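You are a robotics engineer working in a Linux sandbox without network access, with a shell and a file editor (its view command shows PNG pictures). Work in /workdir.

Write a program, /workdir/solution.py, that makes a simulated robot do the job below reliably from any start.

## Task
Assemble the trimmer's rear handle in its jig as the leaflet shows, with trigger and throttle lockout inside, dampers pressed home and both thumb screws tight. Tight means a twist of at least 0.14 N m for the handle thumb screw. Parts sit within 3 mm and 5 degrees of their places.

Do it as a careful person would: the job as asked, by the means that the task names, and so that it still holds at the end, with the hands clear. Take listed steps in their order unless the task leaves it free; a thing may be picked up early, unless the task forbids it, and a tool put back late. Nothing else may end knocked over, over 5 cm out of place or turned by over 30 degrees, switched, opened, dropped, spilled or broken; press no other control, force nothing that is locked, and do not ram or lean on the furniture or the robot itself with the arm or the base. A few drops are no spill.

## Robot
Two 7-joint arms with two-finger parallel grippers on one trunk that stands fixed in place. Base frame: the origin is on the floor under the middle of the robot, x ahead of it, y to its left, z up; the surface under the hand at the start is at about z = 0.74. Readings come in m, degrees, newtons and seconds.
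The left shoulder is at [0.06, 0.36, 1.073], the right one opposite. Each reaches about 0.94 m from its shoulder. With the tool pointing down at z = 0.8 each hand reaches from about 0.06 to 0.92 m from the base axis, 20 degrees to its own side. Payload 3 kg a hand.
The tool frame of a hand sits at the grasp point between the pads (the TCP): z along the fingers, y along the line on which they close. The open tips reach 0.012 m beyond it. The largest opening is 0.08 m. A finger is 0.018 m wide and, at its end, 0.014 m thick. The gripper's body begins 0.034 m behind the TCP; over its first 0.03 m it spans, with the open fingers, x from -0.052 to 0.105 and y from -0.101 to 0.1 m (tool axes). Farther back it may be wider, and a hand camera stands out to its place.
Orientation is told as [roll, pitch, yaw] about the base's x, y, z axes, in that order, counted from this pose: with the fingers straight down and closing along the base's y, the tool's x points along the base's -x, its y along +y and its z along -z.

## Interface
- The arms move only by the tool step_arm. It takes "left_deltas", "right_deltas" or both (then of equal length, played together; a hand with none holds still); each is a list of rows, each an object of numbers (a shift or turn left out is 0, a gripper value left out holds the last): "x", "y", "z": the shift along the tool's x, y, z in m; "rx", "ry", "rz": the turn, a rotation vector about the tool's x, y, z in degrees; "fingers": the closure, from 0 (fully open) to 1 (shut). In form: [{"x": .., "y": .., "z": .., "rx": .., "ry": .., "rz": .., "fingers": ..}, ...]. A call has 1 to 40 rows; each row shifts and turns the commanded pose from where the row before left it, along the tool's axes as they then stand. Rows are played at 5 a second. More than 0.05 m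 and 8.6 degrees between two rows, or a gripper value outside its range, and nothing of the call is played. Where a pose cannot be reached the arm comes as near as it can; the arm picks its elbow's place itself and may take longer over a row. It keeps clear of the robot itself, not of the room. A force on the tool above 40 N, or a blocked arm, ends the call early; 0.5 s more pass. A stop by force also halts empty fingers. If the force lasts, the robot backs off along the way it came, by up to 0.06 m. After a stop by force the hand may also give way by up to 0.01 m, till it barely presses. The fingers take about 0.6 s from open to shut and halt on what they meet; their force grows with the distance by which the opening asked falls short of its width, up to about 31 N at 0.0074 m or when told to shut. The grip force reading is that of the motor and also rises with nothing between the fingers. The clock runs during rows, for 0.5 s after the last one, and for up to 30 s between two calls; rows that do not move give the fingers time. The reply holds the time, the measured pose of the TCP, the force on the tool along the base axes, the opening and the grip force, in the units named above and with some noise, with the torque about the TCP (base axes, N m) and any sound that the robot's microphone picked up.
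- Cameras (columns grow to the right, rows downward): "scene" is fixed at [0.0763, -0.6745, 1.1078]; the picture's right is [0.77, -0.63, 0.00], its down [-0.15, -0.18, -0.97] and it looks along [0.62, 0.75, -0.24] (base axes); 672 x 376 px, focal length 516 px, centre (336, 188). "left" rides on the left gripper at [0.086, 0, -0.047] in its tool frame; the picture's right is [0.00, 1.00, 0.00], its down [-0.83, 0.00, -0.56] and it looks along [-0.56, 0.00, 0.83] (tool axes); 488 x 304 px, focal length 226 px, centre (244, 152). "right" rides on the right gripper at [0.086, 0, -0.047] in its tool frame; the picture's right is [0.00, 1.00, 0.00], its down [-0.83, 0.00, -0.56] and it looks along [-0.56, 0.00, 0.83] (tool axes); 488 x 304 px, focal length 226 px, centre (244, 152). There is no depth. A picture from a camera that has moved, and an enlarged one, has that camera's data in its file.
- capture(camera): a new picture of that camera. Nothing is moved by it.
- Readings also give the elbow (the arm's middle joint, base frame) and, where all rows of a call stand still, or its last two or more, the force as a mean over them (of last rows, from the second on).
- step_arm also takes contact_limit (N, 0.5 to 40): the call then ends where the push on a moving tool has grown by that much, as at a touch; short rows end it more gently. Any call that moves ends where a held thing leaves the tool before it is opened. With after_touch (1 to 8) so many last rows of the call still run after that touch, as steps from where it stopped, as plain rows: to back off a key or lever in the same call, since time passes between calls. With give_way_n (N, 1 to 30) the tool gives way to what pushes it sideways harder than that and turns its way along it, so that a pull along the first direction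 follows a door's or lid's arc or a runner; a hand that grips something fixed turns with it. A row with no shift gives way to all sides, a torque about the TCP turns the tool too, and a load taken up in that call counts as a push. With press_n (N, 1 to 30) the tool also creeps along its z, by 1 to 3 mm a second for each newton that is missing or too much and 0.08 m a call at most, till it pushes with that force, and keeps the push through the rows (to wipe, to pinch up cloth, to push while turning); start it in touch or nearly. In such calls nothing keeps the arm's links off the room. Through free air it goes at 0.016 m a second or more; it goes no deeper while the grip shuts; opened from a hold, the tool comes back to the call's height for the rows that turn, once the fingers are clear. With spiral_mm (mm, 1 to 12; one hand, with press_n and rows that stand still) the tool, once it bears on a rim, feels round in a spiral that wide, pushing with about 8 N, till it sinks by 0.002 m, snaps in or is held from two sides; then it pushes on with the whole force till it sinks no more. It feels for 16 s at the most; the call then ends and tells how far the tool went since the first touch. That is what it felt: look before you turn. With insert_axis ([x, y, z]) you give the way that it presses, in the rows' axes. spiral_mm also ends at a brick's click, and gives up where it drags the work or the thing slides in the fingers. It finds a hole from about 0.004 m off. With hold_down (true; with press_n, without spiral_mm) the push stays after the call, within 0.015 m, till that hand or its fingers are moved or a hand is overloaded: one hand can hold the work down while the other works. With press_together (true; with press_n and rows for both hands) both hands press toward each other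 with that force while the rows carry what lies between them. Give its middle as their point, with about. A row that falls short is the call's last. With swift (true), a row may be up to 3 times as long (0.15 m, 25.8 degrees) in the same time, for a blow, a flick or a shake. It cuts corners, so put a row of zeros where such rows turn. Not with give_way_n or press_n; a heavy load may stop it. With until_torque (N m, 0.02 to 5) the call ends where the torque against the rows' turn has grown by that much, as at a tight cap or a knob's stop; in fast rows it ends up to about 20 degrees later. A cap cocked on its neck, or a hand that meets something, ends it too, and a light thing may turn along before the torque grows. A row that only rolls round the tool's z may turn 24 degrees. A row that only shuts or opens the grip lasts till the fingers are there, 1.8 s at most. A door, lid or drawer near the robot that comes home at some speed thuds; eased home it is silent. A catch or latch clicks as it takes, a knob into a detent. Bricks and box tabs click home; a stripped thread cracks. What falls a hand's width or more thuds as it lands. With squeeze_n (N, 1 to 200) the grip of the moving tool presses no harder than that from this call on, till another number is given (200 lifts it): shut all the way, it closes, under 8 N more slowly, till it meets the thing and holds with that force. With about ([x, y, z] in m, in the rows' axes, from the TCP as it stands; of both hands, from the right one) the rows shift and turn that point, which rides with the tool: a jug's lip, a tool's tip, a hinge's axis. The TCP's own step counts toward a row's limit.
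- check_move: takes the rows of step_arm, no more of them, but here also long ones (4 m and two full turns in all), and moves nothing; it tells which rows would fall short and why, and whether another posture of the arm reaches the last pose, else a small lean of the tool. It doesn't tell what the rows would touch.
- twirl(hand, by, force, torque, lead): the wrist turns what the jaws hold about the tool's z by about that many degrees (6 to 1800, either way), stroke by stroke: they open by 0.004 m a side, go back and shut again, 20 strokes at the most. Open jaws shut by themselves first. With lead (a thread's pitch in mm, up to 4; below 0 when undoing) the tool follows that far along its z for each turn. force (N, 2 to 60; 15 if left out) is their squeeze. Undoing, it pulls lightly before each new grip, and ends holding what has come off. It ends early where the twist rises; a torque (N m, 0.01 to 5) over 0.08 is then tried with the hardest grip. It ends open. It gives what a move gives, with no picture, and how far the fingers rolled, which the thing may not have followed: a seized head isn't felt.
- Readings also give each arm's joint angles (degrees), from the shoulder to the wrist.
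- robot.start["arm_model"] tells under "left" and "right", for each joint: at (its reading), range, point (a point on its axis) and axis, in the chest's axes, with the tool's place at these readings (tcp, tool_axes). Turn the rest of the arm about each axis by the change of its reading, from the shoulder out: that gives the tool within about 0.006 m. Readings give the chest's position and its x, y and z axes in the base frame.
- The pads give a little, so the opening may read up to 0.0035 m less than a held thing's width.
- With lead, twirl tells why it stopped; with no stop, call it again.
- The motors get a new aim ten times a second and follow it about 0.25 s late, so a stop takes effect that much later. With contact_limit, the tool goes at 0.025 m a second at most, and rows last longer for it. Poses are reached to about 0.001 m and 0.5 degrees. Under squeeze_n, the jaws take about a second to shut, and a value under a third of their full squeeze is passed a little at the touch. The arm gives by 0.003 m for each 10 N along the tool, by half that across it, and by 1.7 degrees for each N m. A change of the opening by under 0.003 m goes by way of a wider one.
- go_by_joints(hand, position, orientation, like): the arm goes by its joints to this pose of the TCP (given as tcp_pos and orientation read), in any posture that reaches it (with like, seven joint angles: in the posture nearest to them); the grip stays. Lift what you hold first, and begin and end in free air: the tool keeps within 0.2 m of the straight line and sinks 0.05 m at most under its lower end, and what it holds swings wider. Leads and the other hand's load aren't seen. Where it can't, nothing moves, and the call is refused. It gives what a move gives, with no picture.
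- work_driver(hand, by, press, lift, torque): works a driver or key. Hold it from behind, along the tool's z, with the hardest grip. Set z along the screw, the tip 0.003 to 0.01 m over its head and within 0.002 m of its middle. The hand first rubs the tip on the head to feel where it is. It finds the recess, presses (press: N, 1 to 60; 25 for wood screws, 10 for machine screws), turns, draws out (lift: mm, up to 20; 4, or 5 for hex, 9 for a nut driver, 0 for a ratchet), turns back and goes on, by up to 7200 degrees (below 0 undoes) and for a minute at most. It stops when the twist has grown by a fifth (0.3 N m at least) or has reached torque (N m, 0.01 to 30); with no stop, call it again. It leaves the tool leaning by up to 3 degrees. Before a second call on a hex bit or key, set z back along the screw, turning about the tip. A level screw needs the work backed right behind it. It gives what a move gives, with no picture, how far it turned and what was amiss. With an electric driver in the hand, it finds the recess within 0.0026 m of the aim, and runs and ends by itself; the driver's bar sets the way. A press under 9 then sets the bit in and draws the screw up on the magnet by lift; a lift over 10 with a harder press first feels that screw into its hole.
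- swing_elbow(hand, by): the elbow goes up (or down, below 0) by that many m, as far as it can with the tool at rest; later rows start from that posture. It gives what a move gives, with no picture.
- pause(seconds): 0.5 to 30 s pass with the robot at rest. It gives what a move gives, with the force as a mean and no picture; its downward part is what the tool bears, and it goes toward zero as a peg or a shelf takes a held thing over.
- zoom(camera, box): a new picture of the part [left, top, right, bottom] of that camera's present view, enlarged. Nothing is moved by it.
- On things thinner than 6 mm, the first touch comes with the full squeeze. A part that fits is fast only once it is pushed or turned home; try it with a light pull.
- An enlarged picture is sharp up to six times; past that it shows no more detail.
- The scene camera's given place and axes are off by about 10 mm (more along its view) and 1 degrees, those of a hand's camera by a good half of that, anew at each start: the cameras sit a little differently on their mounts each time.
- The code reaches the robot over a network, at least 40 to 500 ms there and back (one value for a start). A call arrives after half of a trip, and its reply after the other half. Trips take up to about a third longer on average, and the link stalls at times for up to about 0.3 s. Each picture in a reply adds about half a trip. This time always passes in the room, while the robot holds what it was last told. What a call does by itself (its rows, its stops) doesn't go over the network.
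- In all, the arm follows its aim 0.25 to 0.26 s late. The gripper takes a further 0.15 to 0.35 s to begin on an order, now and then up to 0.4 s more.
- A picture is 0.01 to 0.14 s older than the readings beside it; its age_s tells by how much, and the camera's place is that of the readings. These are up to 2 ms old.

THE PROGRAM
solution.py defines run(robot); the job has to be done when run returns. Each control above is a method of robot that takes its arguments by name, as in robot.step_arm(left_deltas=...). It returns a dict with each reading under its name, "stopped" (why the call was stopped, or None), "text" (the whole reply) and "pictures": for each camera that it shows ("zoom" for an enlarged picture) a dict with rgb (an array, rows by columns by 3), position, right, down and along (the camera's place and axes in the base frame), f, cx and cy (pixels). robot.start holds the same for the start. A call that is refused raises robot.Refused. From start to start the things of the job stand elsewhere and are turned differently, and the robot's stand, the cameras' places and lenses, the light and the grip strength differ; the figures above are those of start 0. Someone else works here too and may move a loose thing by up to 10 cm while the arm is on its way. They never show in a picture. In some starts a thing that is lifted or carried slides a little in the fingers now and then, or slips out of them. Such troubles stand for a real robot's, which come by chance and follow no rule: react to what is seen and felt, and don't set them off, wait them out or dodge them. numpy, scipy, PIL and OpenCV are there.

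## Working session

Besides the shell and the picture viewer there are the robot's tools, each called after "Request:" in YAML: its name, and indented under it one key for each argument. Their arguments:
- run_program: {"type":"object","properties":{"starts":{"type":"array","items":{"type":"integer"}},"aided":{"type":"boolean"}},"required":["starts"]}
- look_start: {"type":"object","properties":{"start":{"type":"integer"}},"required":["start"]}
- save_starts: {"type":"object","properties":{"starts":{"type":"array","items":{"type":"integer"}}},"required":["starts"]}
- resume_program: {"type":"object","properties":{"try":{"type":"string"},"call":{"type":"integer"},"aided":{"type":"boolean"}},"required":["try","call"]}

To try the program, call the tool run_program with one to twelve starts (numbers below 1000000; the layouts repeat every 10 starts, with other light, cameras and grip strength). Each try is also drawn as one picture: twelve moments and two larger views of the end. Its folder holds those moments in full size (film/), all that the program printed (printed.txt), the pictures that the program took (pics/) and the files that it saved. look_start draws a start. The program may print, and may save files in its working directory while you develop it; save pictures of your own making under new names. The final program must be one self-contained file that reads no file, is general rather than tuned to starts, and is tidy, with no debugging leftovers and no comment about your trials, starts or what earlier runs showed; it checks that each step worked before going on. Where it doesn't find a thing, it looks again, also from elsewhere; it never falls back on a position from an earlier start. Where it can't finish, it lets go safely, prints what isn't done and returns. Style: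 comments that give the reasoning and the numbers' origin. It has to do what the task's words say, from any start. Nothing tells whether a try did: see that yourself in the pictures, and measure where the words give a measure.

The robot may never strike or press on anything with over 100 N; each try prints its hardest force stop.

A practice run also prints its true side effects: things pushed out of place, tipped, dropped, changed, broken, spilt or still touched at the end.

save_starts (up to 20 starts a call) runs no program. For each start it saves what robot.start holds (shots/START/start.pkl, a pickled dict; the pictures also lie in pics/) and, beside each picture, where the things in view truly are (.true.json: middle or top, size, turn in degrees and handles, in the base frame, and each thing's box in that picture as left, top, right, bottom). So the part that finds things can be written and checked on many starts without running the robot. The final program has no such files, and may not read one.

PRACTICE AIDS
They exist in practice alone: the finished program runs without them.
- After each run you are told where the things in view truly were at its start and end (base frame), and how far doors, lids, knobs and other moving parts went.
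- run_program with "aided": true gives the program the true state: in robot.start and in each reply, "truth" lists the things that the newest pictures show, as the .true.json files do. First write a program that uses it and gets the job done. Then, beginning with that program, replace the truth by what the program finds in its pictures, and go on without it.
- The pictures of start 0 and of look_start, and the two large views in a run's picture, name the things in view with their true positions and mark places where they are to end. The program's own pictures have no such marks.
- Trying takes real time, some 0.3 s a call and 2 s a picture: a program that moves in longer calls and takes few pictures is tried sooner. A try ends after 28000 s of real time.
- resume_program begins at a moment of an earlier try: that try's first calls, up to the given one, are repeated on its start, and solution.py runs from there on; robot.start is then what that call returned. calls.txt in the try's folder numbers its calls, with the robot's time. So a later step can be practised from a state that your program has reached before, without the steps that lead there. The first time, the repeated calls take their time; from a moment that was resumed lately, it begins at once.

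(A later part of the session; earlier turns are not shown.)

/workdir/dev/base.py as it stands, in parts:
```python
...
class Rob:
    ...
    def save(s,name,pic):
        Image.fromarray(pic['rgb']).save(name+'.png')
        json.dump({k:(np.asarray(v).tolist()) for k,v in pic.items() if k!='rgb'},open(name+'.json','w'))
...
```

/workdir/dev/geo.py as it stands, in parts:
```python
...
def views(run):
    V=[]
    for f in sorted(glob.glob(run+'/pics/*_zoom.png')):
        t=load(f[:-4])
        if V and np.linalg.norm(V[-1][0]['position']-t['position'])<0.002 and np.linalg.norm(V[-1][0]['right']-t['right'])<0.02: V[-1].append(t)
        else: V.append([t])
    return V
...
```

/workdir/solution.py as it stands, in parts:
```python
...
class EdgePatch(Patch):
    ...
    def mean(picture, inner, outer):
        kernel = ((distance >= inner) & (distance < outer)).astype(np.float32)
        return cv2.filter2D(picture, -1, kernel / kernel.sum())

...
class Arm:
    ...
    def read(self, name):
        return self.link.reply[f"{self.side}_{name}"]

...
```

View /workdir/runs/043_start87/film.png

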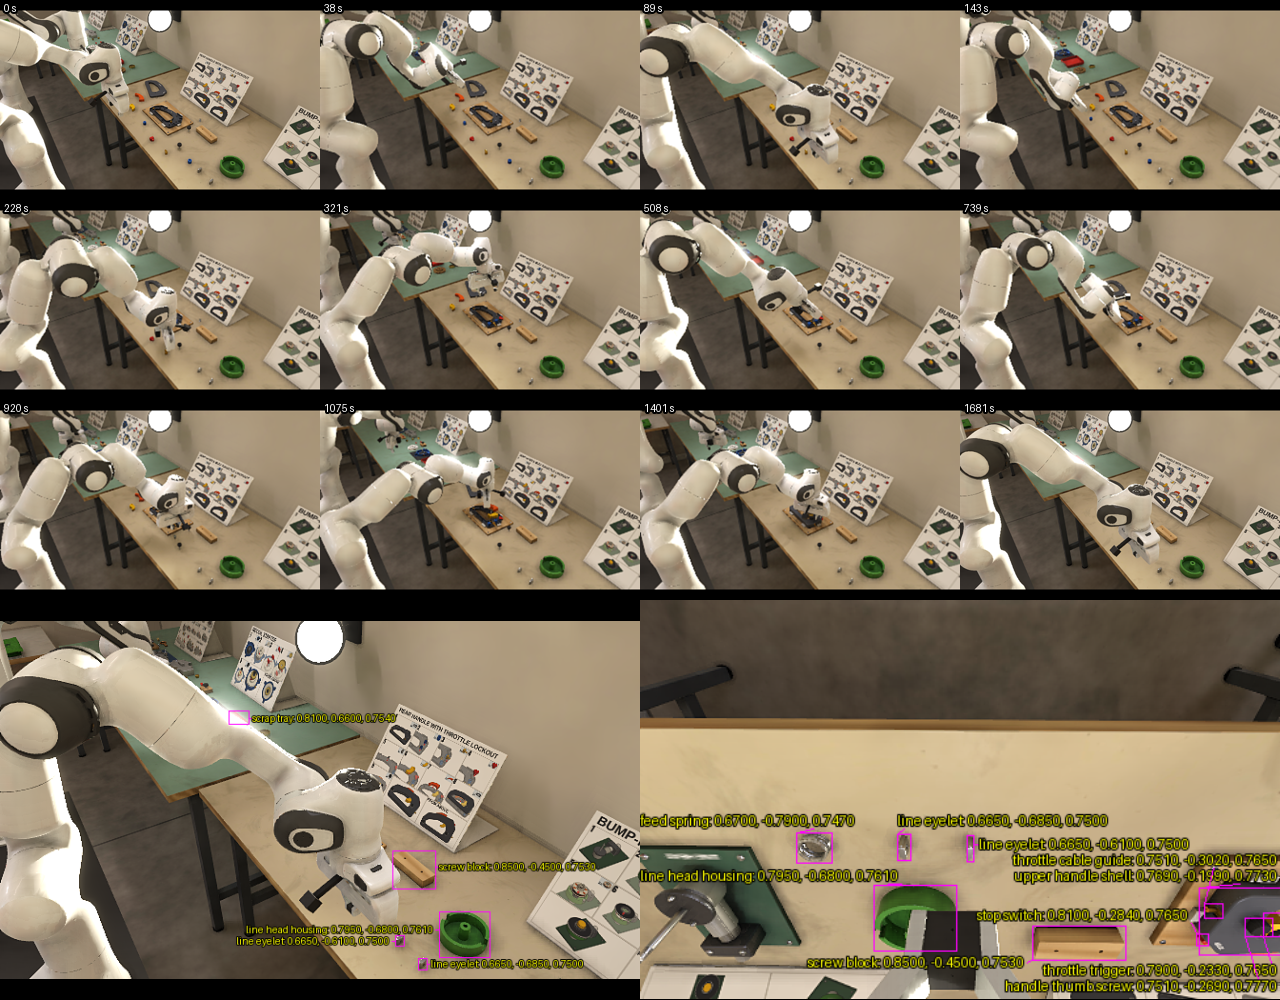

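```bash
cd /workdir/runs/043_start87; awk '{printf "%s:%s:%s ", $1,$2,substr($4,1,2)}' calls.txt | cut -c1-12000; echo; ls pics | grep png | tr '\n' ' ' | sed 's/_zoom.png//g'; echo; cat pics/540_zoom.json; grep -n "^def \|^class \|    def " /workdir/solution.py
```

```text
1:2.7:st 2:8.8:st 3:9.0:zo 4:9.4:zo 5:9.7:zo 6:10.1:zo 7:12.3:st 8:13.4:st 9:13.7:zo 10:14.0:zo 11:14.4:zo 12:14.7:zo 13:17.0:st 14:18.1:st 15:18.4:zo 16:18.7:zo 17:19.1:zo 18:19.4:zo 19:23.7:st 20:24.9:st 21:31.0:st 22:31.3:zo 23:31.6:zo 24:32.0:zo 25:32.3:zo 26:34.6:st 27:34.8:zo 28:35.1:zo 29:35.5:zo 30:35.9:zo 31:38.3:st 32:38.5:zo 33:38.9:zo 34:39.2:zo 35:39.6:zo 36:42.5:st 37:42.8:zo 38:44.8:st 39:46.0:st 40:46.2:zo 41:48.9:st 42:50.0:st 43:50.2:zo 44:52.9:st 45:53.1:zo 46:56.4:st 47:56.6:zo 48:59.3:st 49:59.5:zo 50:62.0:st 51:62.2:zo 52:69.1:st 53:69.3:zo 54:71.2:st 55:77.7:st 56:80.0:st 57:82.7:st 58:83.8:st 59:85.0:st 60:89.1:st 61:94.4:st 62:94.7:zo 63:96.7:st 64:97.0:zo 65:98.8:st 66:99.1:zo 67:104.1:st 68:104.3:zo 69:106.4:st 70:106.7:zo 71:109.7:st 72:110.0:zo 73:120.5:st 74:121.7:st 75:125.0:st 76:125.2:zo 77:126.7:st 78:132.1:st 79:132.3:zo 80:132.7:zo 81:133.1:zo 82:133.4:zo 83:137.7:st 84:138.0:zo 85:138.3:zo 86:138.7:zo 87:139.0:zo 88:143.2:st 89:143.4:zo 90:145.7:st 91:145.9:zo 92:150.2:st 93:150.4:zo 94:152.3:st 95:152.5:zo 96:154.4:st 97:155.8:st 98:156.7:st 99:159.2:st 100:159.5:zo 101:160.5:st 102:161.9:st 103:162.8:st 104:163.1:zo 105:165.1:st 106:170.3:st 107:170.5:zo 108:171.8:st 109:172.7:st 110:172.9:zo 111:176.5:st 112:177.8:st 113:179.4:st 114:181.0:st 115:181.2:zo 116:187.5:st 117:187.8:zo 118:190.9:st 119:191.2:zo 120:192.9:st 121:194.0:st 122:195.0:st 123:197.5:st 124:197.8:zo 125:198.8:st 126:200.2:st 127:201.1:st 128:201.3:zo 129:203.2:st 130:209.3:st 131:209.6:zo 132:210.9:st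 133:211.1:zo 134:214.4:st 135:215.9:st 136:217.2:st 137:218.9:st 138:219.1:zo 139:225.4:st 140:225.6:zo 141:228.4:st 142:228.6:zo 143:230.3:st 144:231.7:st 145:232.6:st 146:234.7:st 147:235.0:zo 148:236.1:st 149:237.4:st 150:238.3:st 151:238.5:zo 152:240.6:st 153:246.8:st 154:247.0:zo 155:248.3:st 156:249.2:st 157:250.1:st 158:251.1:st 159:252.0:st 160:252.9:st 161:253.2:zo 162:256.1:st 163:257.5:st 164:258.8:st 165:259.9:st 166:260.2:zo 167:266.4:st 168:266.7:zo 169:270.7:st 170:271.8:st 171:272.1:zo 172:273.8:st 173:275.1:st 174:276.0:st 175:278.4:st 176:278.6:zo 177:279.7:st 178:281.0:st 179:281.9:st 180:282.2:zo 181:284.0:st 182:288.4:st 183:288.6:zo 184:289.9:st 185:290.1:zo 186:292.4:st 187:296.9:st 188:298.4:st 189:299.8:st 190:301.4:st 191:301.6:zo 192:304.5:st 193:304.7:zo 194:306.7:st 195:306.9:zo 196:307.2:zo 197:307.6:zo 198:307.9:zo 199:308.3:zo 200:308.6:zo 201:309.0:zo 202:309.3:zo 203:309.7:zo 204:310.0:zo 205:310.4:zo 206:310.7:zo 207:311.1:zo 208:311.4:zo 209:311.8:zo 210:312.1:zo 211:316.4:st 212:316.6:zo 213:317.0:zo 214:317.3:zo 215:317.7:zo 216:318.0:zo 217:318.4:zo 218:318.7:zo 219:319.1:zo 220:319.4:zo 221:319.8:zo 222:320.1:zo 223:320.5:zo 224:320.8:zo 225:321.2:zo 226:321.5:zo 227:321.9:zo 228:331.8:st 229:332.0:zo 230:334.3:st 231:334.5:zo 232:338.8:st 233:339.0:zo 234:348.9:st 235:349.1:zo 236:351.4:st 237:351.6:zo 238:355.8:st 239:356.1:zo 240:365.7:st 241:365.9:zo 242:368.2:st 243:368.4:zo 244:372.7:st 245:372.9:zo 246:382.9:st 247:383.1:zo 248:385.6:st 249:385.8:zo 250:390.1:st 251:390.3:zo 252:399.0:st 253:400.2:st 254:400.4:zo 255:402.7:st 256:402.9:zo 257:407.2:st 258:407.4:zo 259:416.5:st 260:416.7:zo 261:419.0:st 262:419.2:zo 263:423.5:st 264:423.7:zo 265:434.1:st 266:434.4:zo 267:436.6:st 268:436.9:zo 269:441.1:st 270:441.4:zo 271:451.4:st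 272:451.7:zo 273:453.9:st 274:454.2:zo 275:458.4:st 276:458.7:zo 277:467.3:st 278:468.4:st 279:475.0:st 280:475.2:zo 281:475.6:zo 282:475.9:zo 283:476.3:zo 284:476.6:zo 285:477.0:zo 286:477.3:zo 287:477.6:zo 288:478.0:zo 289:478.4:zo 290:478.7:zo 291:479.1:zo 292:479.4:zo 293:479.8:zo 294:480.1:zo 295:480.4:zo 296:482.7:st 297:482.9:zo 298:483.3:zo 299:483.6:zo 300:484.0:zo 301:484.3:zo 302:484.7:zo 303:485.0:zo 304:485.4:zo 305:485.7:zo 306:486.1:zo 307:486.4:zo 308:486.8:zo 309:487.1:zo 310:487.5:zo 311:487.8:zo 312:488.2:zo 313:490.4:st 314:490.7:zo 315:491.0:zo 316:491.4:zo 317:491.7:zo 318:492.1:zo 319:492.4:zo 320:492.8:zo 321:493.1:zo 322:493.5:zo 323:493.8:zo 324:494.2:zo 325:494.5:zo 326:494.9:zo 327:495.2:zo 328:495.6:zo 329:495.9:zo 330:500.2:st 331:501.3:st 332:506.3:st 333:506.5:zo 334:506.8:zo 335:507.2:zo 336:507.5:zo 337:507.9:zo 338:508.2:zo 339:508.6:zo 340:508.9:zo 341:509.3:zo 342:509.6:zo 343:510.0:zo 344:510.3:zo 345:510.7:zo 346:511.0:zo 347:511.4:zo 348:511.7:zo 349:514.0:st 350:514.2:zo 351:514.6:zo 352:514.9:zo 353:515.3:zo 354:515.6:zo 355:516.0:zo 356:516.3:zo 357:516.7:zo 358:517.0:zo 359:517.4:zo 360:517.7:zo 361:518.1:zo 362:518.4:zo 363:518.8:zo 364:519.1:zo 365:519.5:zo 366:521.9:st 367:523.1:st 368:523.3:zo 369:523.7:zo 370:524.0:zo 371:524.4:zo 372:524.7:zo 373:525.1:zo 374:525.4:zo 375:525.8:zo 376:526.1:zo 377:526.5:zo 378:526.8:zo 379:527.2:zo 380:527.5:zo 381:527.9:zo 382:528.2:zo 383:528.6:zo 384:560.6:st 385:560.9:zo 386:563.3:st 387:563.6:zo 388:567.8:st 389:568.1:zo 390:578.8:st 391:579.0:zo 392:581.9:st 393:582.1:zo 394:584.6:st 395:584.9:zo 396:586.6:st 397:587.9:st 398:590.2:st 399:590.5:zo 400:591.9:st 401:592.8:st 402:594.5:st 403:596.4:st 404:600.8:st 405:601.0:zo 406:601.3:zo 407:601.7:zo 408:602.0:zo 409:602.4:zo 410:602.7:zo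 411:603.1:zo 412:603.4:zo 413:603.8:zo 414:604.1:zo 415:604.5:zo 416:604.8:zo 417:605.2:zo 418:605.5:zo 419:605.9:zo 420:606.2:zo 421:610.5:st 422:610.7:zo 423:611.1:zo 424:611.4:zo 425:611.8:zo 426:612.1:zo 427:612.5:zo 428:612.8:zo 429:613.2:zo 430:613.5:zo 431:613.9:zo 432:614.2:zo 433:614.6:zo 434:614.9:zo 435:615.3:zo 436:615.6:zo 437:616.0:zo 438:626.8:st 439:627.0:zo 440:629.5:st 441:629.7:zo 442:634.0:st 443:634.2:zo 444:644.2:st 445:644.4:zo 446:646.9:st 447:647.1:zo 448:651.4:st 449:651.6:zo 450:661.8:st 451:662.1:zo 452:664.3:st 453:664.6:zo 454:668.8:st 455:669.1:zo 456:677.5:st 457:679.2:st 458:680.3:st 459:681.3:st 460:684.4:st 461:685.3:st 462:686.3:st 463:687.4:st 464:688.3:st 465:689.6:st 466:691.4:st 467:696.5:st 468:696.8:zo 469:697.1:zo 470:697.5:zo 471:697.8:zo 472:698.2:zo 473:698.5:zo 474:698.9:zo 475:699.2:zo 476:699.6:zo 477:699.9:zo 478:700.3:zo 479:700.6:zo 480:701.0:zo 481:701.3:zo 482:701.7:zo 483:702.0:zo 484:706.3:st 485:706.5:zo 486:706.9:zo 487:707.2:zo 488:707.6:zo 489:707.9:zo 490:708.3:zo 491:708.6:zo 492:709.0:zo 493:709.3:zo 494:709.7:zo 495:710.0:zo 496:710.4:zo 497:710.7:zo 498:711.1:zo 499:711.4:zo 500:711.8:zo 501:722.1:st 502:722.3:zo 503:724.6:st 504:724.8:zo 505:729.0:st 506:729.3:zo 507:739.1:st 508:739.4:zo 509:741.6:st 510:741.9:zo 511:746.1:st 512:746.4:zo 513:756.6:st 514:756.9:zo 515:759.3:st 516:759.6:zo 517:763.8:st 518:764.1:zo 519:773.0:st 520:774.2:st 521:775.7:st 522:776.9:st 523:777.8:st 524:781.1:st 525:782.0:st 526:783.2:st 527:784.1:st 528:785.5:st 529:787.2:st 530:793.1:st 531:793.4:zo 532:793.7:zo 533:794.1:zo 534:794.4:zo 535:794.8:zo 536:795.1:zo 537:795.5:zo 538:795.8:zo 539:796.2:zo 540:796.5:zo 541:796.9:zo 542:797.2:zo 543:797.6:zo 544:797.9:zo 545:798.3:zo 546:798.6:zo 547:802.9:st 548:803.1:zo 549:803.5:zo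 550:803.8:zo 551:804.2:zo 552:804.5:zo 553:804.9:zo 554:805.2:zo 555:805.6:zo 556:805.9:zo 557:806.3:zo 558:806.6:zo 559:807.0:zo 560:807.3:zo 561:807.7:zo 562:808.0:zo 563:808.4:zo 564:819.3:st 565:819.6:zo 566:822.1:st 567:822.3:zo 568:826.6:st 569:826.8:zo 570:837.4:st 571:837.7:zo 572:839.9:st 573:840.2:zo 574:844.4:st 575:844.6:zo 576:855.0:st 577:855.2:zo 578:857.1:st 579:857.3:zo 580:861.8:st 581:862.0:zo 582:872.4:st 583:872.6:zo 584:874.9:st 585:875.1:zo 586:878.8:st 587:879.0:zo 588:881.0:st 589:882.1:st 590:885.3:st 591:885.5:zo 592:886.6:st 593:887.5:st 594:888.8:st 595:889.8:st 596:890.0:zo 597:892.0:st 598:898.4:st 599:898.6:zo 600:900.0:st 601:902.1:st 602:903.8:st 603:905.1:st 604:906.8:st 605:908.1:st 606:912.3:st 607:912.5:zo 608:915.5:st 609:915.8:zo 610:918.1:st 611:918.3:zo 612:920.0:st 613:921.3:st 614:922.3:st 615:923.2:st 616:924.1:st 617:926.7:st 618:926.9:zo 619:927.9:st 620:928.9:st 621:930.2:st 622:931.1:st 623:931.4:zo 624:933.4:st 625:939.4:st 626:939.6:zo 627:941.0:st 628:941.9:st 629:942.1:zo 630:945.9:st 631:947.5:st 632:949.1:st 633:950.7:st 634:950.9:zo 635:958.8:st 636:959.0:zo 637:961.0:st 638:961.3:zo 639:964.3:st 640:964.6:zo 641:967.5:st 642:967.7:zo 643:969.4:st 644:970.6:st 645:971.5:st 646:974.0:st 647:974.3:zo 648:975.4:st 649:976.7:st 650:977.6:st 651:977.9:zo 652:979.9:st 653:984.5:st 654:984.7:zo 655:986.0:st 656:986.9:st 657:987.8:st 658:988.8:st 659:989.0:zo 660:992.7:st 661:993.6:st 662:995.0:st 663:996.3:st 664:998.0:st 665:998.2:zo 666:1005.7:st 667:1005.9:zo 668:1008.0:st 669:1008.2:zo 670:1011.3:st 671:1011.5:zo 672:1015.6:st 673:1016.7:st 674:1020.7:st 675:1020.9:zo 676:1022.8:st 677:1023.9:st 678:1024.9:st 679:1028.2:st 680:1028.4:zo 681:1029.5:st 682:1030.9:st 683:1031.8:st 684:1032.0:zo 685:1033.9:st 686:1036.8:st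 687:1037.1:zo 688:1038.3:st 689:1040.5:st 690:1041.8:st 691:1043.1:st 692:1044.8:st 693:1046.1:st 694:1050.2:st 695:1051.4:st 696:1055.9:st 697:1056.2:zo 698:1057.9:st 699:1059.2:st 700:1060.1:st 701:1062.7:st 702:1062.9:zo 703:1064.0:st 704:1065.3:st 705:1066.3:st 706:1066.5:zo 707:1068.4:st 708:1072.5:st 709:1073.7:st 710:1073.9:zo 711:1075.2:st 712:1076.1:st 713:1077.1:st 714:1078.0:st 715:1078.9:st 716:1079.9:st 717:1080.8:st 718:1081.7:st 719:1082.7:st 720:1082.9:zo 721:1086.6:st 722:1088.2:st 723:1089.5:st 724:1090.7:st 725:1090.9:zo 726:1093.6:st 727:1093.8:zo 728:1095.9:st 729:1096.1:zo 730:1099.2:st 731:1099.4:zo 732:1103.5:st 733:1104.7:st 734:1105.8:st 735:1108.9:go 736:1115.7:st 737:1115.9:zo 738:1117.6:st 739:1118.7:st 740:1119.7:st 741:1120.6:st 742:1123.3:st 743:1123.6:zo 744:1125.6:st 745:1126.6:st 746:1126.8:zo 747:1128.7:st 748:1132.8:st 749:1133.1:zo 750:1134.4:st 751:1136.2:st 752:1137.5:st 753:1138.9:st 754:1140.0:st 755:1141.3:st 756:1145.7:st 757:1146.8:st 758:1151.3:st 759:1151.6:zo 760:1153.3:st 761:1154.5:st 762:1155.4:st 763:1158.3:st 764:1158.6:zo 765:1159.7:st 766:1160.6:st 767:1162.0:st 768:1162.9:st 769:1163.1:zo 770:1165.0:st 771:1169.8:st 772:1170.0:zo 773:1171.3:st 774:1172.2:st 775:1173.2:st 776:1174.1:st 777:1174.3:zo 778:1177.0:st 779:1178.0:st 780:1179.6:st 781:1180.9:st 782:1182.1:st 783:1182.3:zo 784:1186.2:st 785:1187.3:st 786:1187.5:zo 787:1189.9:st 788:1191.1:st 789:1191.3:zo 790:1193.2:st 791:1194.3:st 792:1197.5:st 793:1197.7:zo 794:1198.8:st 795:1199.7:st 796:1200.6:st 797:1201.6:st 798:1202.9:st 799:1203.8:st 800:1204.1:zo 801:1205.9:st 802:1212.1:st 803:1212.3:zo 804:1213.6:st 805:1214.5:st 806:1215.5:st 807:1215.7:zo 808:1217.5:st 809:1218.4:st 810:1219.3:st 811:1220.3:st 812:1222.2:st 813:1223.7:st 814:1225.1:st 815:1226.2:st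 816:1226.4:zo 817:1228.1:st 818:1232.0:st 819:1233.0:st 820:1236.1:st 821:1301.4:tw 822:1364.8:tw 823:1400.8:tw 824:1402.2:st 825:1403.5:st 826:1404.7:st 827:1406.4:st 828:1409.5:st 829:1412.5:st 830:1415.2:st 831:1416.3:st 832:1417.4:st 833:1419.6:st 834:1419.8:zo 835:1421.7:st 836:1422.9:st 837:1426.0:st 838:1426.2:zo 839:1427.3:st 840:1428.2:st 841:1429.6:st 842:1430.5:st 843:1430.7:zo 844:1432.8:st 845:1439.2:st 846:1440.3:st 847:1440.5:zo 848:1441.8:st 849:1442.7:st 850:1443.0:zo 851:1444.7:st 852:1445.6:st 853:1446.5:st 854:1447.5:st 855:1448.4:st 856:1449.3:st 857:1450.2:st 858:1451.2:st 859:1452.1:st 860:1454.0:st 861:1455.4:st 862:1456.7:st 863:1458.4:st 864:1458.6:zo 865:1460.5:st 866:1466.6:st 867:1467.5:st 868:1468.5:st 869:1469.4:st 870:1470.3:st 871:1471.3:st 872:1474.4:st 873:1538.6:tw 874:1601.1:tw 875:1659.1:tw 876:1660.5:st 877:1661.8:st 878:1663.5:st 879:1665.0:st 880:1667.3:st 881:1670.6:st 882:1673.3:st 883:1674.4:st 884:1675.6:st 885:1679.5:st 886:1680.6:st 

000_left.png 000_right.png 000_scene.png 004 005 006 007 010 011 013 014 017 018 019 021 027 028 029 030 032 033 034 035 038 039 040 041 043 047 051 053 056 058 061 064 077 079 081 084 086 089 094 098 099 100 101 103 104 105 106 109 111 113 116 121 126 130 133 139 141 144 149 154 157 159 165 167 170 175 179 183 190 196 198 202 207 211 215 217 223 226 228 229 230 231 232 233 234 235 236 237 238 239 240 241 242 243 245 246 247 248 249 250 251 252 253 254 255 256 257 259 260 261 263 265 268 270 272 274 277 279 281 283 286 288 291 293 296 298 300 302 305 307 309 311 313 316 320 321 322 323 324 325 326 327 328 329 330 331 332 333 334 335 338 339 340 341 342 343 344 345 346 347 348 349 350 351 352 353 355 356 357 358 359 360 361 362 363 364 365 366 367 368 369 370 374 375 376 377 378 379 381 382 383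 384 385 386 387 388 389 390 392 393 394 395 396 397 398 399 400 401 402 403 404 405 406 407 410 411 412 413 414 415 416 417 418 419 420 421 422 423 424 425 428 430 432 434 436 438 443 449 450 451 452 453 454 455 456 457 458 459 460 461 462 463 464 466 467 468 469 470 471 472 473 474 475 476 477 478 479 480 481 484 486 488 490 492 494 497 499 501 514 516 517 518 519 520 521 522 523 524 525 526 527 528 529 530 532 533 534 535 536 537 538 539 540 541 542 543 544 545 546 547 549 551 553 556 558 560 562 564 566 580 581 582 583 584 585 586 587 588 589 590 591 592 593 594 595 597 598 599 600 601 602 603 604 605 606 607 608 609 610 611 612 614 616 619 621 623 625 627 629 631 634 636 638 642 647 650 658 660 662 670 675 678 681 686 688 690 692 694 700 704 707 712 718 720 722 724 729 734 738 741 751 756 760 764 775 780 782 784 786 792 798 801 805 815 820 825 828 833 839 842 845 850 857 860 864 873 893 897 902 906 909 923 
{"position": [0.7348, -0.184, 1.0098], "right": [-1.0, -0.0011, -0.0012], "down": [-0.0014, 0.9489, 0.3153], "along": [0.0008, 0.3153, -0.9489], "f": 905.3, "cx": 976.0, "cy": 0.0, "age_s": 0.05}26:def frame(x=0.0, y=0.0, z=0.0, yaw=0.0, pitch=0.0):
33:def nudge(six):
41:def as_six(pose):
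45:def raised(pose, by):
49:def carry(pose, points):
53:def wrap(angle):
57:def yaw_of(pose):
62:def lean_of(pose):
67:def about(pose, point, turn):
73:def eased(pose, point, by):
79:def circle(radius, x=0.0, y=0.0, sides=32):
84:def box(x0, x1, y0, y1):
88:def rounded(corners):
103:def divided(outline, longest=20):
109:def inset(outline, by):
117:def prism(outline, bottom, top, bevel=0.0, window=None):
119:    def ring(z, by):
131:def rod(radius, start, length, yaw, bevel=0.0):
136:class Solid:
139:    def __init__(self, *bodies, middle=None):
162:    def facing(self, in_camera):
165:    def mask(self, view, in_camera):
172:    def silhouette(self, view, in_camera, count):
193:def sample(picture, pixels, outside=0):
229:def in_gap(points):
234:def wall(outline):
251:class Kind:
262:    def __init__(self, name, solid, colour, entry=0.0, grips=(), tips=(4.0, 11.5), marks=(), traits=()):
270:    def overturned(self, pose):
277:def all_round(width):
281:def disc(radius, x, y, z):
285:def lever(corners):
357:def chroma(rgb):
362:def stripes(light, scale):
377:class Lens:
380:    def __init__(self, shape, f, centre):
383:    def pixels(self, points):
386:    def contains(self, pixels):
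390:class View(Lens):
393:    def __init__(self, arm, boxes):
409:    def joined(tiles):
414:    def nominal(self):
418:    def camera(self):
422:    def tool(self):
425:    def project(self, points):
428:    def on_level(self, pixel, z):
434:    def colours(self):
445:    def fingers(self):
455:    def likeness(self, colour):
469:    def scale(self, point):
473:def find_edges(likeness, pixels, normals, reach):
486:def fit(kind, views, in_cameras, spread, reach, trusted=None, heights=None):
538:class Patch(Lens):
542:    def __init__(self, solid, view, likeness, point, roam, size=28):
552:    def places(self, spots):
556:    def correlate(self, template):
559:    def response(self, pose):
566:class CoilPatch(Patch):
573:    def __init__(self, view, point, roam):
579:    def response(self, pose):
590:class EdgePatch(Patch):
593:    def __init__(self, view, point, roam):
598:    def response(self, pose):
607:def detect_spring(view, level):
619:    def mean(picture, inner, outer):
632:def detect(kind, view, level):
656:def refine(kind, views, pose, reach=6.0, spread=(5, 5, 1, 0.01, 0.01, 10), axes=np.eye(4), **options):
668:def attitudes(kind):
679:def contrast(solid, view, colour, pose):
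683:def matches(patches, point, roam, turns):
692:def recognise(kind, views, point, heights):
698:    def possible(pose, give):
731:def spring_from_above(views, pose):
756:def edge_directions(view, scale, blur=0.1, faint=0.3):
765:def slide(kind, before, after, held):
784:class Trouble(Exception):
788:class Missing(Exception):
792:def hand(x, y, z, yaw=0.0, pitch=0.0):
797:def pitch_of(tool):
801:class Link:
804:    def __init__(self, robot):
807:    def call(self, control, **arguments):
818:class Arm:
819:    def __init__(self, link, side):
830:    def read(self, name):
834:    def pose(self):
840:    def opening(self):
843:    def stretch(self, tools):
851:    def twist(self, tools):
856:    def reaches(self, tools):
859:    def strain(self, tools):
865:    def rows(self, poses, step=45.0):
877:    def play(self, rows, **options):
888:    def miss(self, pose):
892:    def move(self, *poses, opening=None, step=45.0):
912:    def lower(self, goal, limit):
917:    def press(self, force, rows=({"z": 0.0},) * 10, **options):
921:    def feel(self, touch, force=4):
932:    def align(self, pose, within, point=(0, 0, 0), tries=12):
942:    def route(self, goal, load=None):
968:    def travel(self, goal, load=None, opening=None):
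975:    def unwind(self):
984:    def viewpoint(self, point, turn, pitch, distance):
996:    def park(self):
1003:    def set_opening(self, opening, **options):
1006:    def look_wide(self, times=2):
1011:    def look(self, points, margin=6.0):
1024:def eye_on(point, yaw, pitch, distance):
1036:class Heights:
1040:    def __init__(self, grid=None):
1043:    def stamp(self, solid, pose):
1053:    def at(self, points):
1057:    def in_sight(self, points, eye):
1063:    def clears(self, tools, opening, margin=0.8):
1070:    def widest(self, tool, width):
1075:def leaflet_from(foot):
1082:def underside(opening, margin):
1084:    def patch(x0, x1, y0, y1, z, spacing):
1096:def grip_costs(tools, widths, heights, arms, least=PLAYS[-1]):
1108:class Grips:
1112:    def __init__(self, entries):
1115:    def costs_at(self, pose, heights, arms, least=PLAYS[-1]):
1120:def upright_grips(kind):
1136:def pinch_lines(kind, pose):
1160:def outline(kind):
1166:def toppled_grips(kind, pose, twisted):
1196:def righting(kind, picks, helds):
1220:def presses(top):
1234:def best_transfer(grips, arms, taking, goal, leaving, any_yaw=False):
1253:def wall_top(points):
1258:class Part:
1261:    def __init__(self, kind, pose, lost=False):
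1270:    def points(self):
1274:    def middle(self):
1277:    def mask(self, view):
1281:class Bench:
1285:    def __init__(self, arms):
1291:    def table(self):
1295:    def known(self):
1298:    def use(self, arm):
1303:    def arms_by_distance(self, point):
1306:    def scan(self, shift=0, times=2):
1325:    def find_jig(views):
1339:    def calibrate(self, arm, jig):
1357:        def solve(jig, mount, reach, height):
1358:            def in_cameras(x):
1375:    def touch_board(arm, jig):
1385:    def survey(self, shift):
1401:    def conceal(self, views, sought=None):
1418:    def search(self, part):
1425:        def nearby():
1452:    def leads(self, kind, views, last):
1461:    def rings_on_jig(self, views):
1476:    def landing_spots(self, kind):
1480:        def on_bench(points):
1497:    def strays(self, kind, views, last):
1518:    def look_round(self, arm, point, radius, sides=((150, 34), (140, 0), (30, 0))):
1527:    def locate(self, kind, point):
1540:    def settle(self, part, pose):
1556:    def settle_screw(self, screw):
1570:    def candidates(self, kind, views):
1595:    def on_bare_table(kind, pose, view):
1603:    def map_bench(self, views):
1636:    def heights(self, without=None):
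1645:    def rests(self, part, heights):
1664:    def look_at_jig(self, arm):
1682:class Hold:
1685:    def __init__(self, arm, part, width, pose, view, upright):
1689:    def tool_for(self, goal):
1692:    def check(self):
1711:class Job:
1712:    def __init__(self, robot):
1720:    def habits(self, part, tools):
1730:    def plan(self, part, seat):
1743:    def plan_upright(self, part, seat, heights, walled):
1759:    def plan_toppled(self, part, seat, heights, walled, twisted=False):
1768:        def cheapest(costs, goals_for, room, least):
1795:        def goals_for(k):
1801:    def plan_drag(self, part, heights, picks, widths, costs):
1827:    def confirm(part, pose, fits):
1833:    def measure(self, part, views, reach, least):
1840:    def measure_spring(self, part):
1847:    def approach(self, part, seat):
1867:    def drag(self, part, transfer):
1880:    def holds(kind, transfer):
1887:    def take(self, part, transfer, view):
1922:    def bring(self, goal, height):
1928:    def release(self, arm, opening):
1939:    def let_go(self, goal):
1944:    def set_down(self, rest):
1958:    def hover(self, seat):
1968:    def gap(self, seat):
1972:    def press_in(self, seat, spiral):
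1985:    def slip_in(self, seat, spiral):
2001:    def insert(self, seat):
2015:    def sits(self, part, views):
2034:    def grip_in_place(self, part):
2043:    def feel_top(self, part, force=4):
2049:    def tighten(self, screw):
2069:    def inspect(self, arm, views=(), first=None):
2077:    def finish(self, arm, part, seat, views):
2093:    def attempt(self, kind, seat):
2123:    def recover(self):
2139:    def open_steps(self):
2143:    def assemble(self):
2160:    def retire(self):
2168:    def lay_down(self):
2176:def run(robot):
```

```bash
cd /workdir; md5sum solution.py runs/043_start87/solution.py; mkdir -p /tmp/chk; cat > /tmp/chk/sheet.py <<'E'
import sys,os
from PIL import Image, ImageDraw
run,out=sys.argv[1],sys.argv[2]
want=[int(a) for a in sys.argv[3:]]
calls=[l.split() for l in open(f'{run}/calls.txt')]
z=[(int(c[0]),c[1]) for c in calls if c[3].startswith('zoom')]
p=sorted([f for f in os.listdir(f'{run}/pics') if f.endswith('zoom.png')],key=lambda f:int(f.split('_')[0]))
print(len(z),len(p))
m={c:(f,t) for (c,t),f in zip(z,p)}
W,H,N=400,320,4
S=Image.new('RGB',(W*N,H*((len(want)+N-1)//N)))
for i,c in enumerate(want):
    im=Image.open(f'{run}/pics/{m[c][0]}').convert('RGB'); s=min(W/im.width,H/im.height); im=im.resize((int(im.width*s),int(im.height*s)),Image.LANCZOS)
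    ImageDraw.Draw(im).text((3,3),f'{c} {m[c][1]}s {m[c][0]}',fill=(255,255,0)); S.paste(im,(i%N*W,i//N*H))
S.save(out)
E
python3 /tmp/chk/sheet.py runs/043_start87 /tmp/chk/s87.png 193 395 399 455 518 587 591 596 599 607 611 618 623 629 634 725; sed -n 1418,1540p solution.py
```

```text
b640b5c6674e04214f1b54e5456c1ab1  solution.py
b640b5c6674e04214f1b54e5456c1ab1  runs/043_start87/solution.py
422 422
    def search(self, part):
        """Finds a lost part: where it last was, then round there, then all over the bench."""
        kind = part.kind
        last = np.r_[part.middle[:2], min(self.heights().at(part.middle), self.table + TALLEST) + 15]
        arm = self.arms_by_distance(last)[0]
        times = 4 if kind is SPRING else 2  # its turns show only when it is much enlarged

        def nearby():
            self.use(arm)
            for turn, pitch in ((180, 34), (70, 16)):
                arm.travel(arm.viewpoint(last, turn, pitch, 240), opening=80)
                yield arm.look_wide(times)

        looks = [tuple] * part.laid + [nearby, lambda: self.scan(0, times), lambda: self.scan(50, times)]
        part.laid, tried = False, []
        for look in looks:
            views = list(look())
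            points = self.leads(kind, views, last) if views else [part.middle]
            while points and not any(score > PLAIN for _, score, _ in tried):
                point = points.pop(0)
                if all(np.linalg.norm(point - other) > 4 + 0.2 * kind.solid.radius for other, _, _ in tried):
                    score, pose = self.locate(kind.fallen, point)
                    tried.append((point, score, pose))
                    if score > FAINT:  # it may have been at the edge of the pictures
                        points.insert(0, carry(pose, kind.solid.middle))
            _, score, pose = max(tried, key=operator.itemgetter(1))
            if score > PLAIN:
                break
        if score < FAINT:
            raise Missing(f"the {kind.name} is nowhere to be seen")
        self.settle(part, pose)
        if (Heights(self.others).at(part.points) > part.middle[2]).mean() > 0.3:  # it was mapped as some other thing
            self.map_bench(views)

    def leads(self, kind, views, last):
        """The points at which wide views suggest a closer look, the likeliest first."""
        poses = self.candidates(kind, views)[:2]
        leads = [(1, carry(pose, kind.solid.middle)) for pose in poses] + [(0.25, last)]
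        leads += self.strays(kind, self.conceal(views), last)
        if kind is SPRING:
            leads += [(0.35, point) for point in self.rings_on_jig(views)]
        return [point for _, point in sorted(leads, key=lambda lead: -lead[0])]

    def rings_on_jig(self, views):
        """Where the spring may stand on the board or in the shell. Other things there look like its top
        from one side, but not at the same place from several."""
        heights, found = self.heights(), []
        for view, level in itertools.product(views, self.jig[2, 3] + np.array([0, FLOOR])):
            found += [(*carry(pose, SPRING.solid.middle), score - 0.4) for score, pose in detect_spring(view, level)
                      if abs(heights.at(circle(COIL, *pose[:2, 3])).min() - level) < 1]
        points, scores = np.hsplit(np.reshape(found, (-1, 4)), [3])
        distances = np.linalg.norm(points - points[:, None], axis=2)
        votes = (distances < 2.5) @ scores
        for _ in range(2):
            if votes.any():
                yield points[votes.argmax()]
                votes[distances[votes.argmax()] < 10] = 0

    def landing_spots(self, kind):
        """Where a fallen part's middle may be: a grid over table and board at several heights, and which of
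        these spots count. Near the bench's edge and the leaflet only low ones do, since high ones would be
        seen against the floor or the drawings."""
        def on_bench(points):
            return ((Heights(self.others).at(points + (20, 0, 0)) < self.table + TALLEST + 1)
                    & (carry(inv(self.jig), points)[:, 1] > -FRONT - 10))

        ground = np.mgrid[480:1000:2.5, -700:600:2.5].reshape(2, -1).T
        ground = np.c_[ground, Heights().stamp(JIG, self.jig).at(ground).clip(self.table, self.jig[2, 3])]
        ground = ground[on_bench(ground)]
        inner = on_bench(ground + (50, 0, 0)) & on_bench(ground - (35, 0, 0))
        highest = np.where(inner, 31 if kind is SCREW else 24, 13)
        highest[np.linalg.norm(ground - self.jig[:3, 3], axis=1) < 140] = RISES[-1]
        spots = ground[:, None] + RISES[:, None] * (0, 0, 1)
        possible = RISES <= highest[:, None]
        for part in self.known:
            if part.kind is UPPER_SHELL:
                possible &= spots[..., 2] > Heights().stamp(LID, part.pose).at(spots)
        return spots, possible

    def strays(self, kind, views, last):
        """The places where the views agree on a patch of the part's colour that nothing known explains, as
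        (score, point). Low ones, near its last place and on bare ground, count most."""
        (spots, possible), seen = self.landing_spots(kind), []
        for view in views:
            blur = 0.35 * kind.solid.radius * view.scale(view.on_level(view.centre, self.table))
            likeness = cv2.GaussianBlur(np.nan_to_num(view.likeness(kind.fallen.colour)), (0, 0), blur)
            likeness[view.fingers()] = np.nan
            seen.append(np.vstack([sample(likeness, view.project(some), np.nan) for some in np.array_split(spots, 4)]))
        mean, least = np.nansum(seen, 0) / np.isfinite(seen).sum(0).clip(2), np.nan_to_num(np.fmin.reduce(seen))
        near, bare = np.exp(-np.linalg.norm(spots[:, :1] - last, axis=2) / 200), Heights(self.bare).at(spots[:, :1])
        scores = possible * (mean + least) / 2 * (1 - RISES / 400) * (0.6 + 0.4 * near) * (0.6 + 0.4 * bare)
        found, lid = [], self.jig[2, 3] + 2 * WALL
        while scores.max() > 0.12 and len(found) < 4:
            point = spots[np.unravel_index(scores.argmax(), scores.shape)]
            if kind is SCREW and point[2] > lid:  # too faint there to tell whether it stands on its knob or its tip
                point[2] = lid + 17
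            found.append((scores.max(), point))
            scores[np.linalg.norm(spots[:, 0, :2] - point[:2], axis=1) < kind.solid.radius + 8] = 0
        return found

    def look_round(self, arm, point, radius, sides=((150, 34), (140, 0), (30, 0))):
        """Close views of a place: straight down, and aslant from two sides."""
        self.use(arm)
        corners, views = point + radius * np.vstack([np.eye(3), -np.eye(3)]), []
        for turn, pitch in sides:
            arm.travel(arm.viewpoint(point, turn, pitch, 160 + radius / 2), opening=80)
            views.append(arm.look(corners))
        return views

    def locate(self, kind, point):
        """Looks closely for a lost part near the point; returns how well it is seen, and its pose."""
        heights = self.heights()
        views = self.conceal(self.look_round(self.arms_by_distance(point)[0], point, 1.3 * kind.solid.radius + 8), kind)
        score, pose = recognise(kind, views, point, heights)
        if kind is SPRING and (score < PLAIN or lean_of(pose) < 15):  # if it stands, its turns hardly show
            level = heights.at(circle(COIL, *point[:2])).min()
            for _, guess in detect_spring(views[0], level):
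                standing, plain = spring_from_above(views[:1], guess)
                if plain > 0.3 and np.linalg.norm(guess[:2, 3] - point[:2]) < 15:
                    score, pose = 1.0, standing
        return score, pose

    def settle(self, part, pose):
```

View /tmp/chk/s87.png

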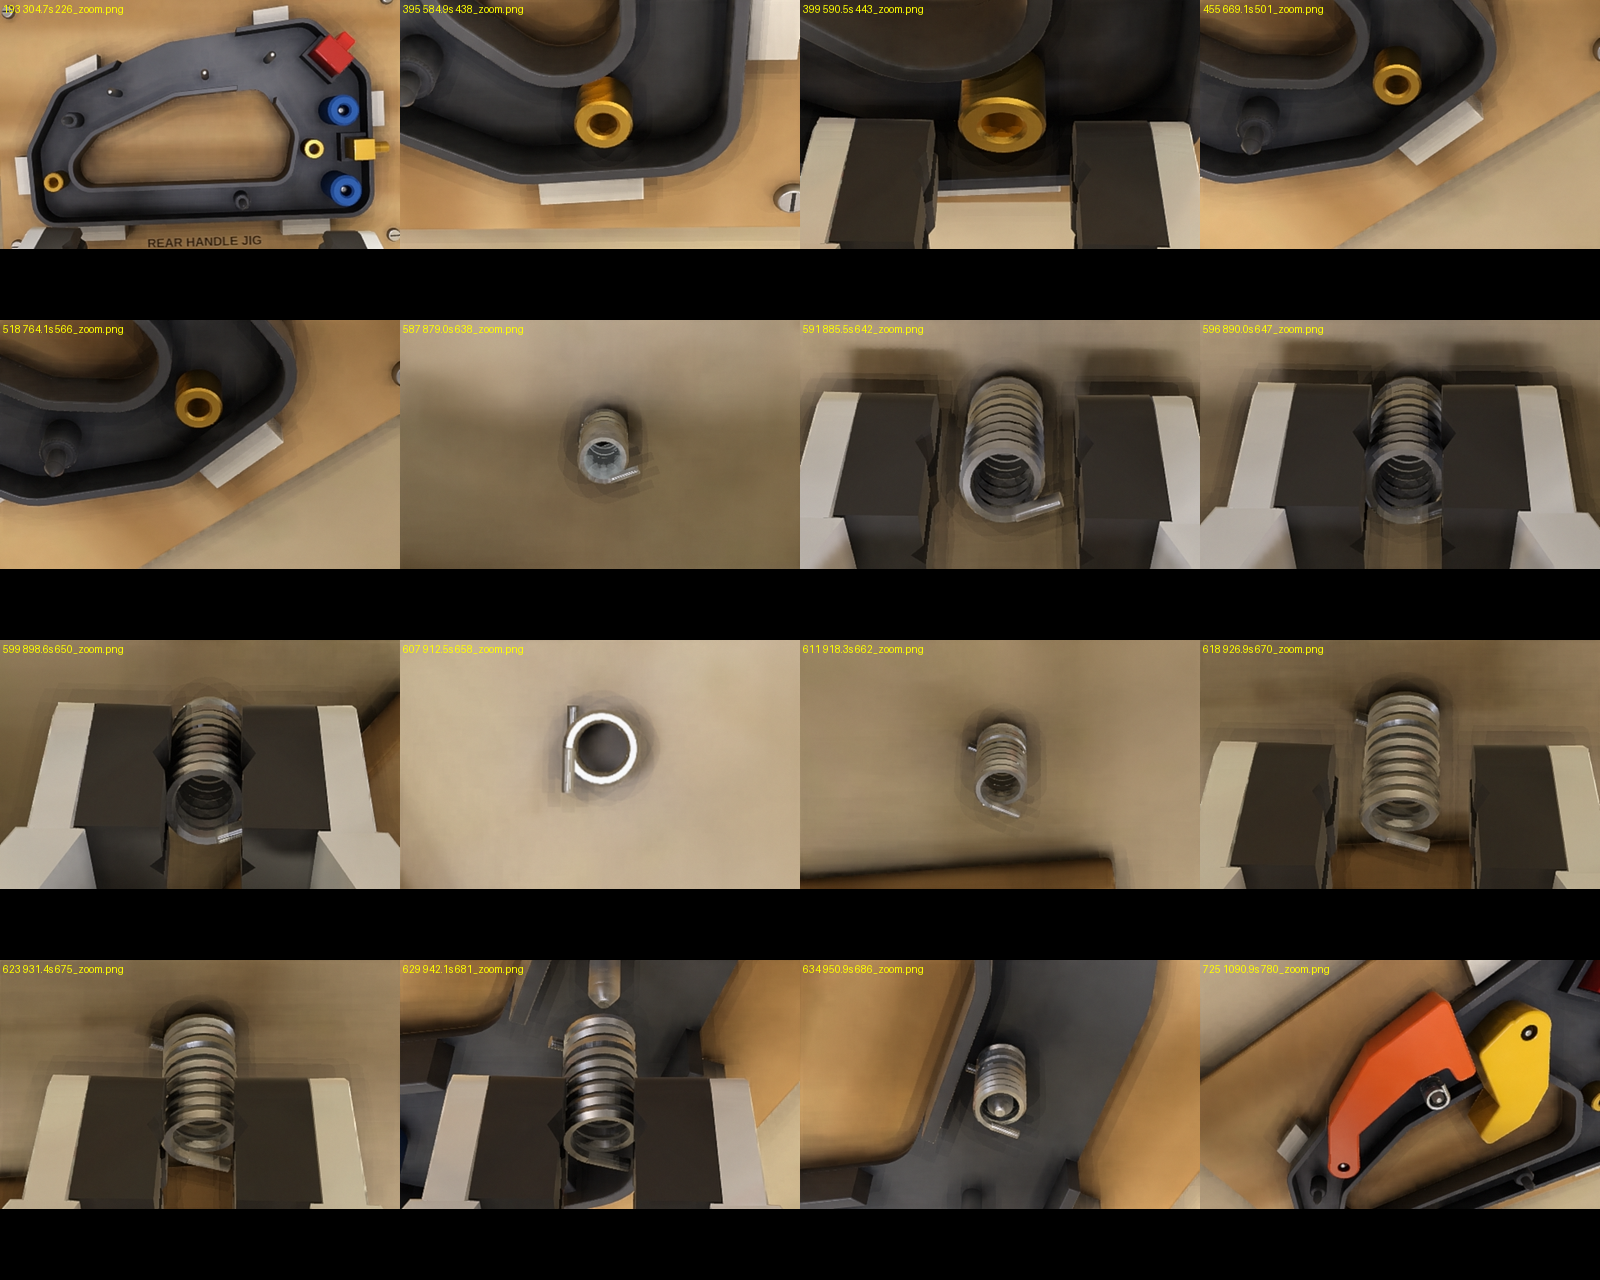

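```bash
cd /workdir; cat > /tmp/chk/inside.py <<'E'
import sys,os,glob,cv2,numpy as np
from PIL import Image, ImageDraw
runs=sorted(glob.glob('runs/042_start*')+glob.glob('runs/043_start*'))
def blobs(m,least):
    n,_,st,_=cv2.connectedComponentsWithStats(m.astype(np.uint8)); return [a for a in st[1:,4] if a>least*m.size]
W,H=400,250
S=Image.new('RGB',(W*4,H*7))
for k,run in enumerate(runs):
    p=sorted([f for f in os.listdir(f'{run}/pics') if f.endswith('zoom.png')],key=lambda f:int(f.split('_')[0]))
    a=b=None
    for f in p:
        im=cv2.resize(cv2.imread(f'{run}/pics/{f}'),(244,152)); h,s,v=cv2.split(cv2.cvtColor(im,cv2.COLOR_BGR2HSV))
        blue=blobs((h>100)&(h<120)&(s>150)&(v>50),0.002)
        orange=blobs((h>3)&(h<13)&(s>165)&(v>150),0.02)
        yellow=blobs((h>19)&(h<30)&(s>170)&(v>140),0.015)
        dark=((v<110)&(s<90)).mean()
        if len(blue)>=2 and dark>0.2: a=f
        if orange and yellow and dark>0.1: b=f
    print(run,a,b,open(f'{run}/printed.txt').read().replace('\n',' | '))
    for j,f in enumerate((a,b)):
        if f:
            im=Image.open(f'{run}/pics/{f}').convert('RGB').resize((W,H),Image.LANCZOS)
            ImageDraw.Draw(im).text((3,3),f'{run[9:]} {f}',fill=(0,255,0)); S.paste(im,((k%2*2+j)*W,k//2*H))
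S.save('/tmp/chk/inside.png')
E
python3 /tmp/chk/inside.py; md5sum runs/04[23]_start*/solution.py | cut -c1-32 | sort | uniq -c; grep -nE "open\(|imwrite|\.save\(|truth|pickle|start [0-9]|TODO|debug" solution.py
```

```text
runs/042_start76 408_zoom.png 406_zoom.png Trying again: the part has slipped out of the fingers. | The handle is assembled and both thumb screws are tight. | 
runs/042_start79 380_zoom.png 380_zoom.png Trying again: the part has slipped out of the fingers. | The handle is assembled and both thumb screws are tight. | 
runs/042_start80 366_zoom.png 373_zoom.png Trying again: the stop switch isn't where it was. | The handle is assembled and both thumb screws are tight. | 
runs/042_start81 341_zoom.png 348_zoom.png Trying again: the upper shell isn't where it was. | The handle is assembled and both thumb screws are tight. | 
runs/042_start82 372_zoom.png 369_zoom.png The handle is assembled and both thumb screws are tight. | 
runs/042_start83 327_zoom.png 331_zoom.png The handle is assembled and both thumb screws are tight. | 
runs/042_start84 362_zoom.png 366_zoom.png The handle is assembled and both thumb screws are tight. | 
runs/043_start85 378_zoom.png 385_zoom.png Trying again: the trigger isn't where it was. | The handle is assembled and both thumb screws are tight. | 
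runs/043_start86 329_zoom.png 334_zoom.png The handle is assembled and both thumb screws are tight. | 
runs/043_start87 782_zoom.png 780_zoom.png Trying again: the damper isn't where it was. | Trying again: the fingers closed to 0 mm on the return spring. | Trying again: the fingers closed to 0 mm on the return spring. | Trying again: the fingers closed to 0 mm on the return spring. | The handle is assembled and both thumb screws are tight. | 
runs/043_start88 388_zoom.png 386_zoom.png Trying again: the throttle lockout isn't where it was. | The handle is assembled and both thumb screws are tight. | 
runs/043_start90 338_zoom.png 336_zoom.png Trying again: the stop switch isn't where it was. | The handle is assembled and both thumb screws are tight. | 
runs/043_start91 470_zoom.png 473_zoom.png Trying again: the part has slipped out of the fingers. | Trying again: the trigger isn't where it was. | The handle is assembled and both thumb screws are tight. | 
runs/043_start92 349_zoom.png 349_zoom.png The handle is assembled and both thumb screws are tight. | 
     14 b640b5c6674e04214f1b54e5456c1ab1
```

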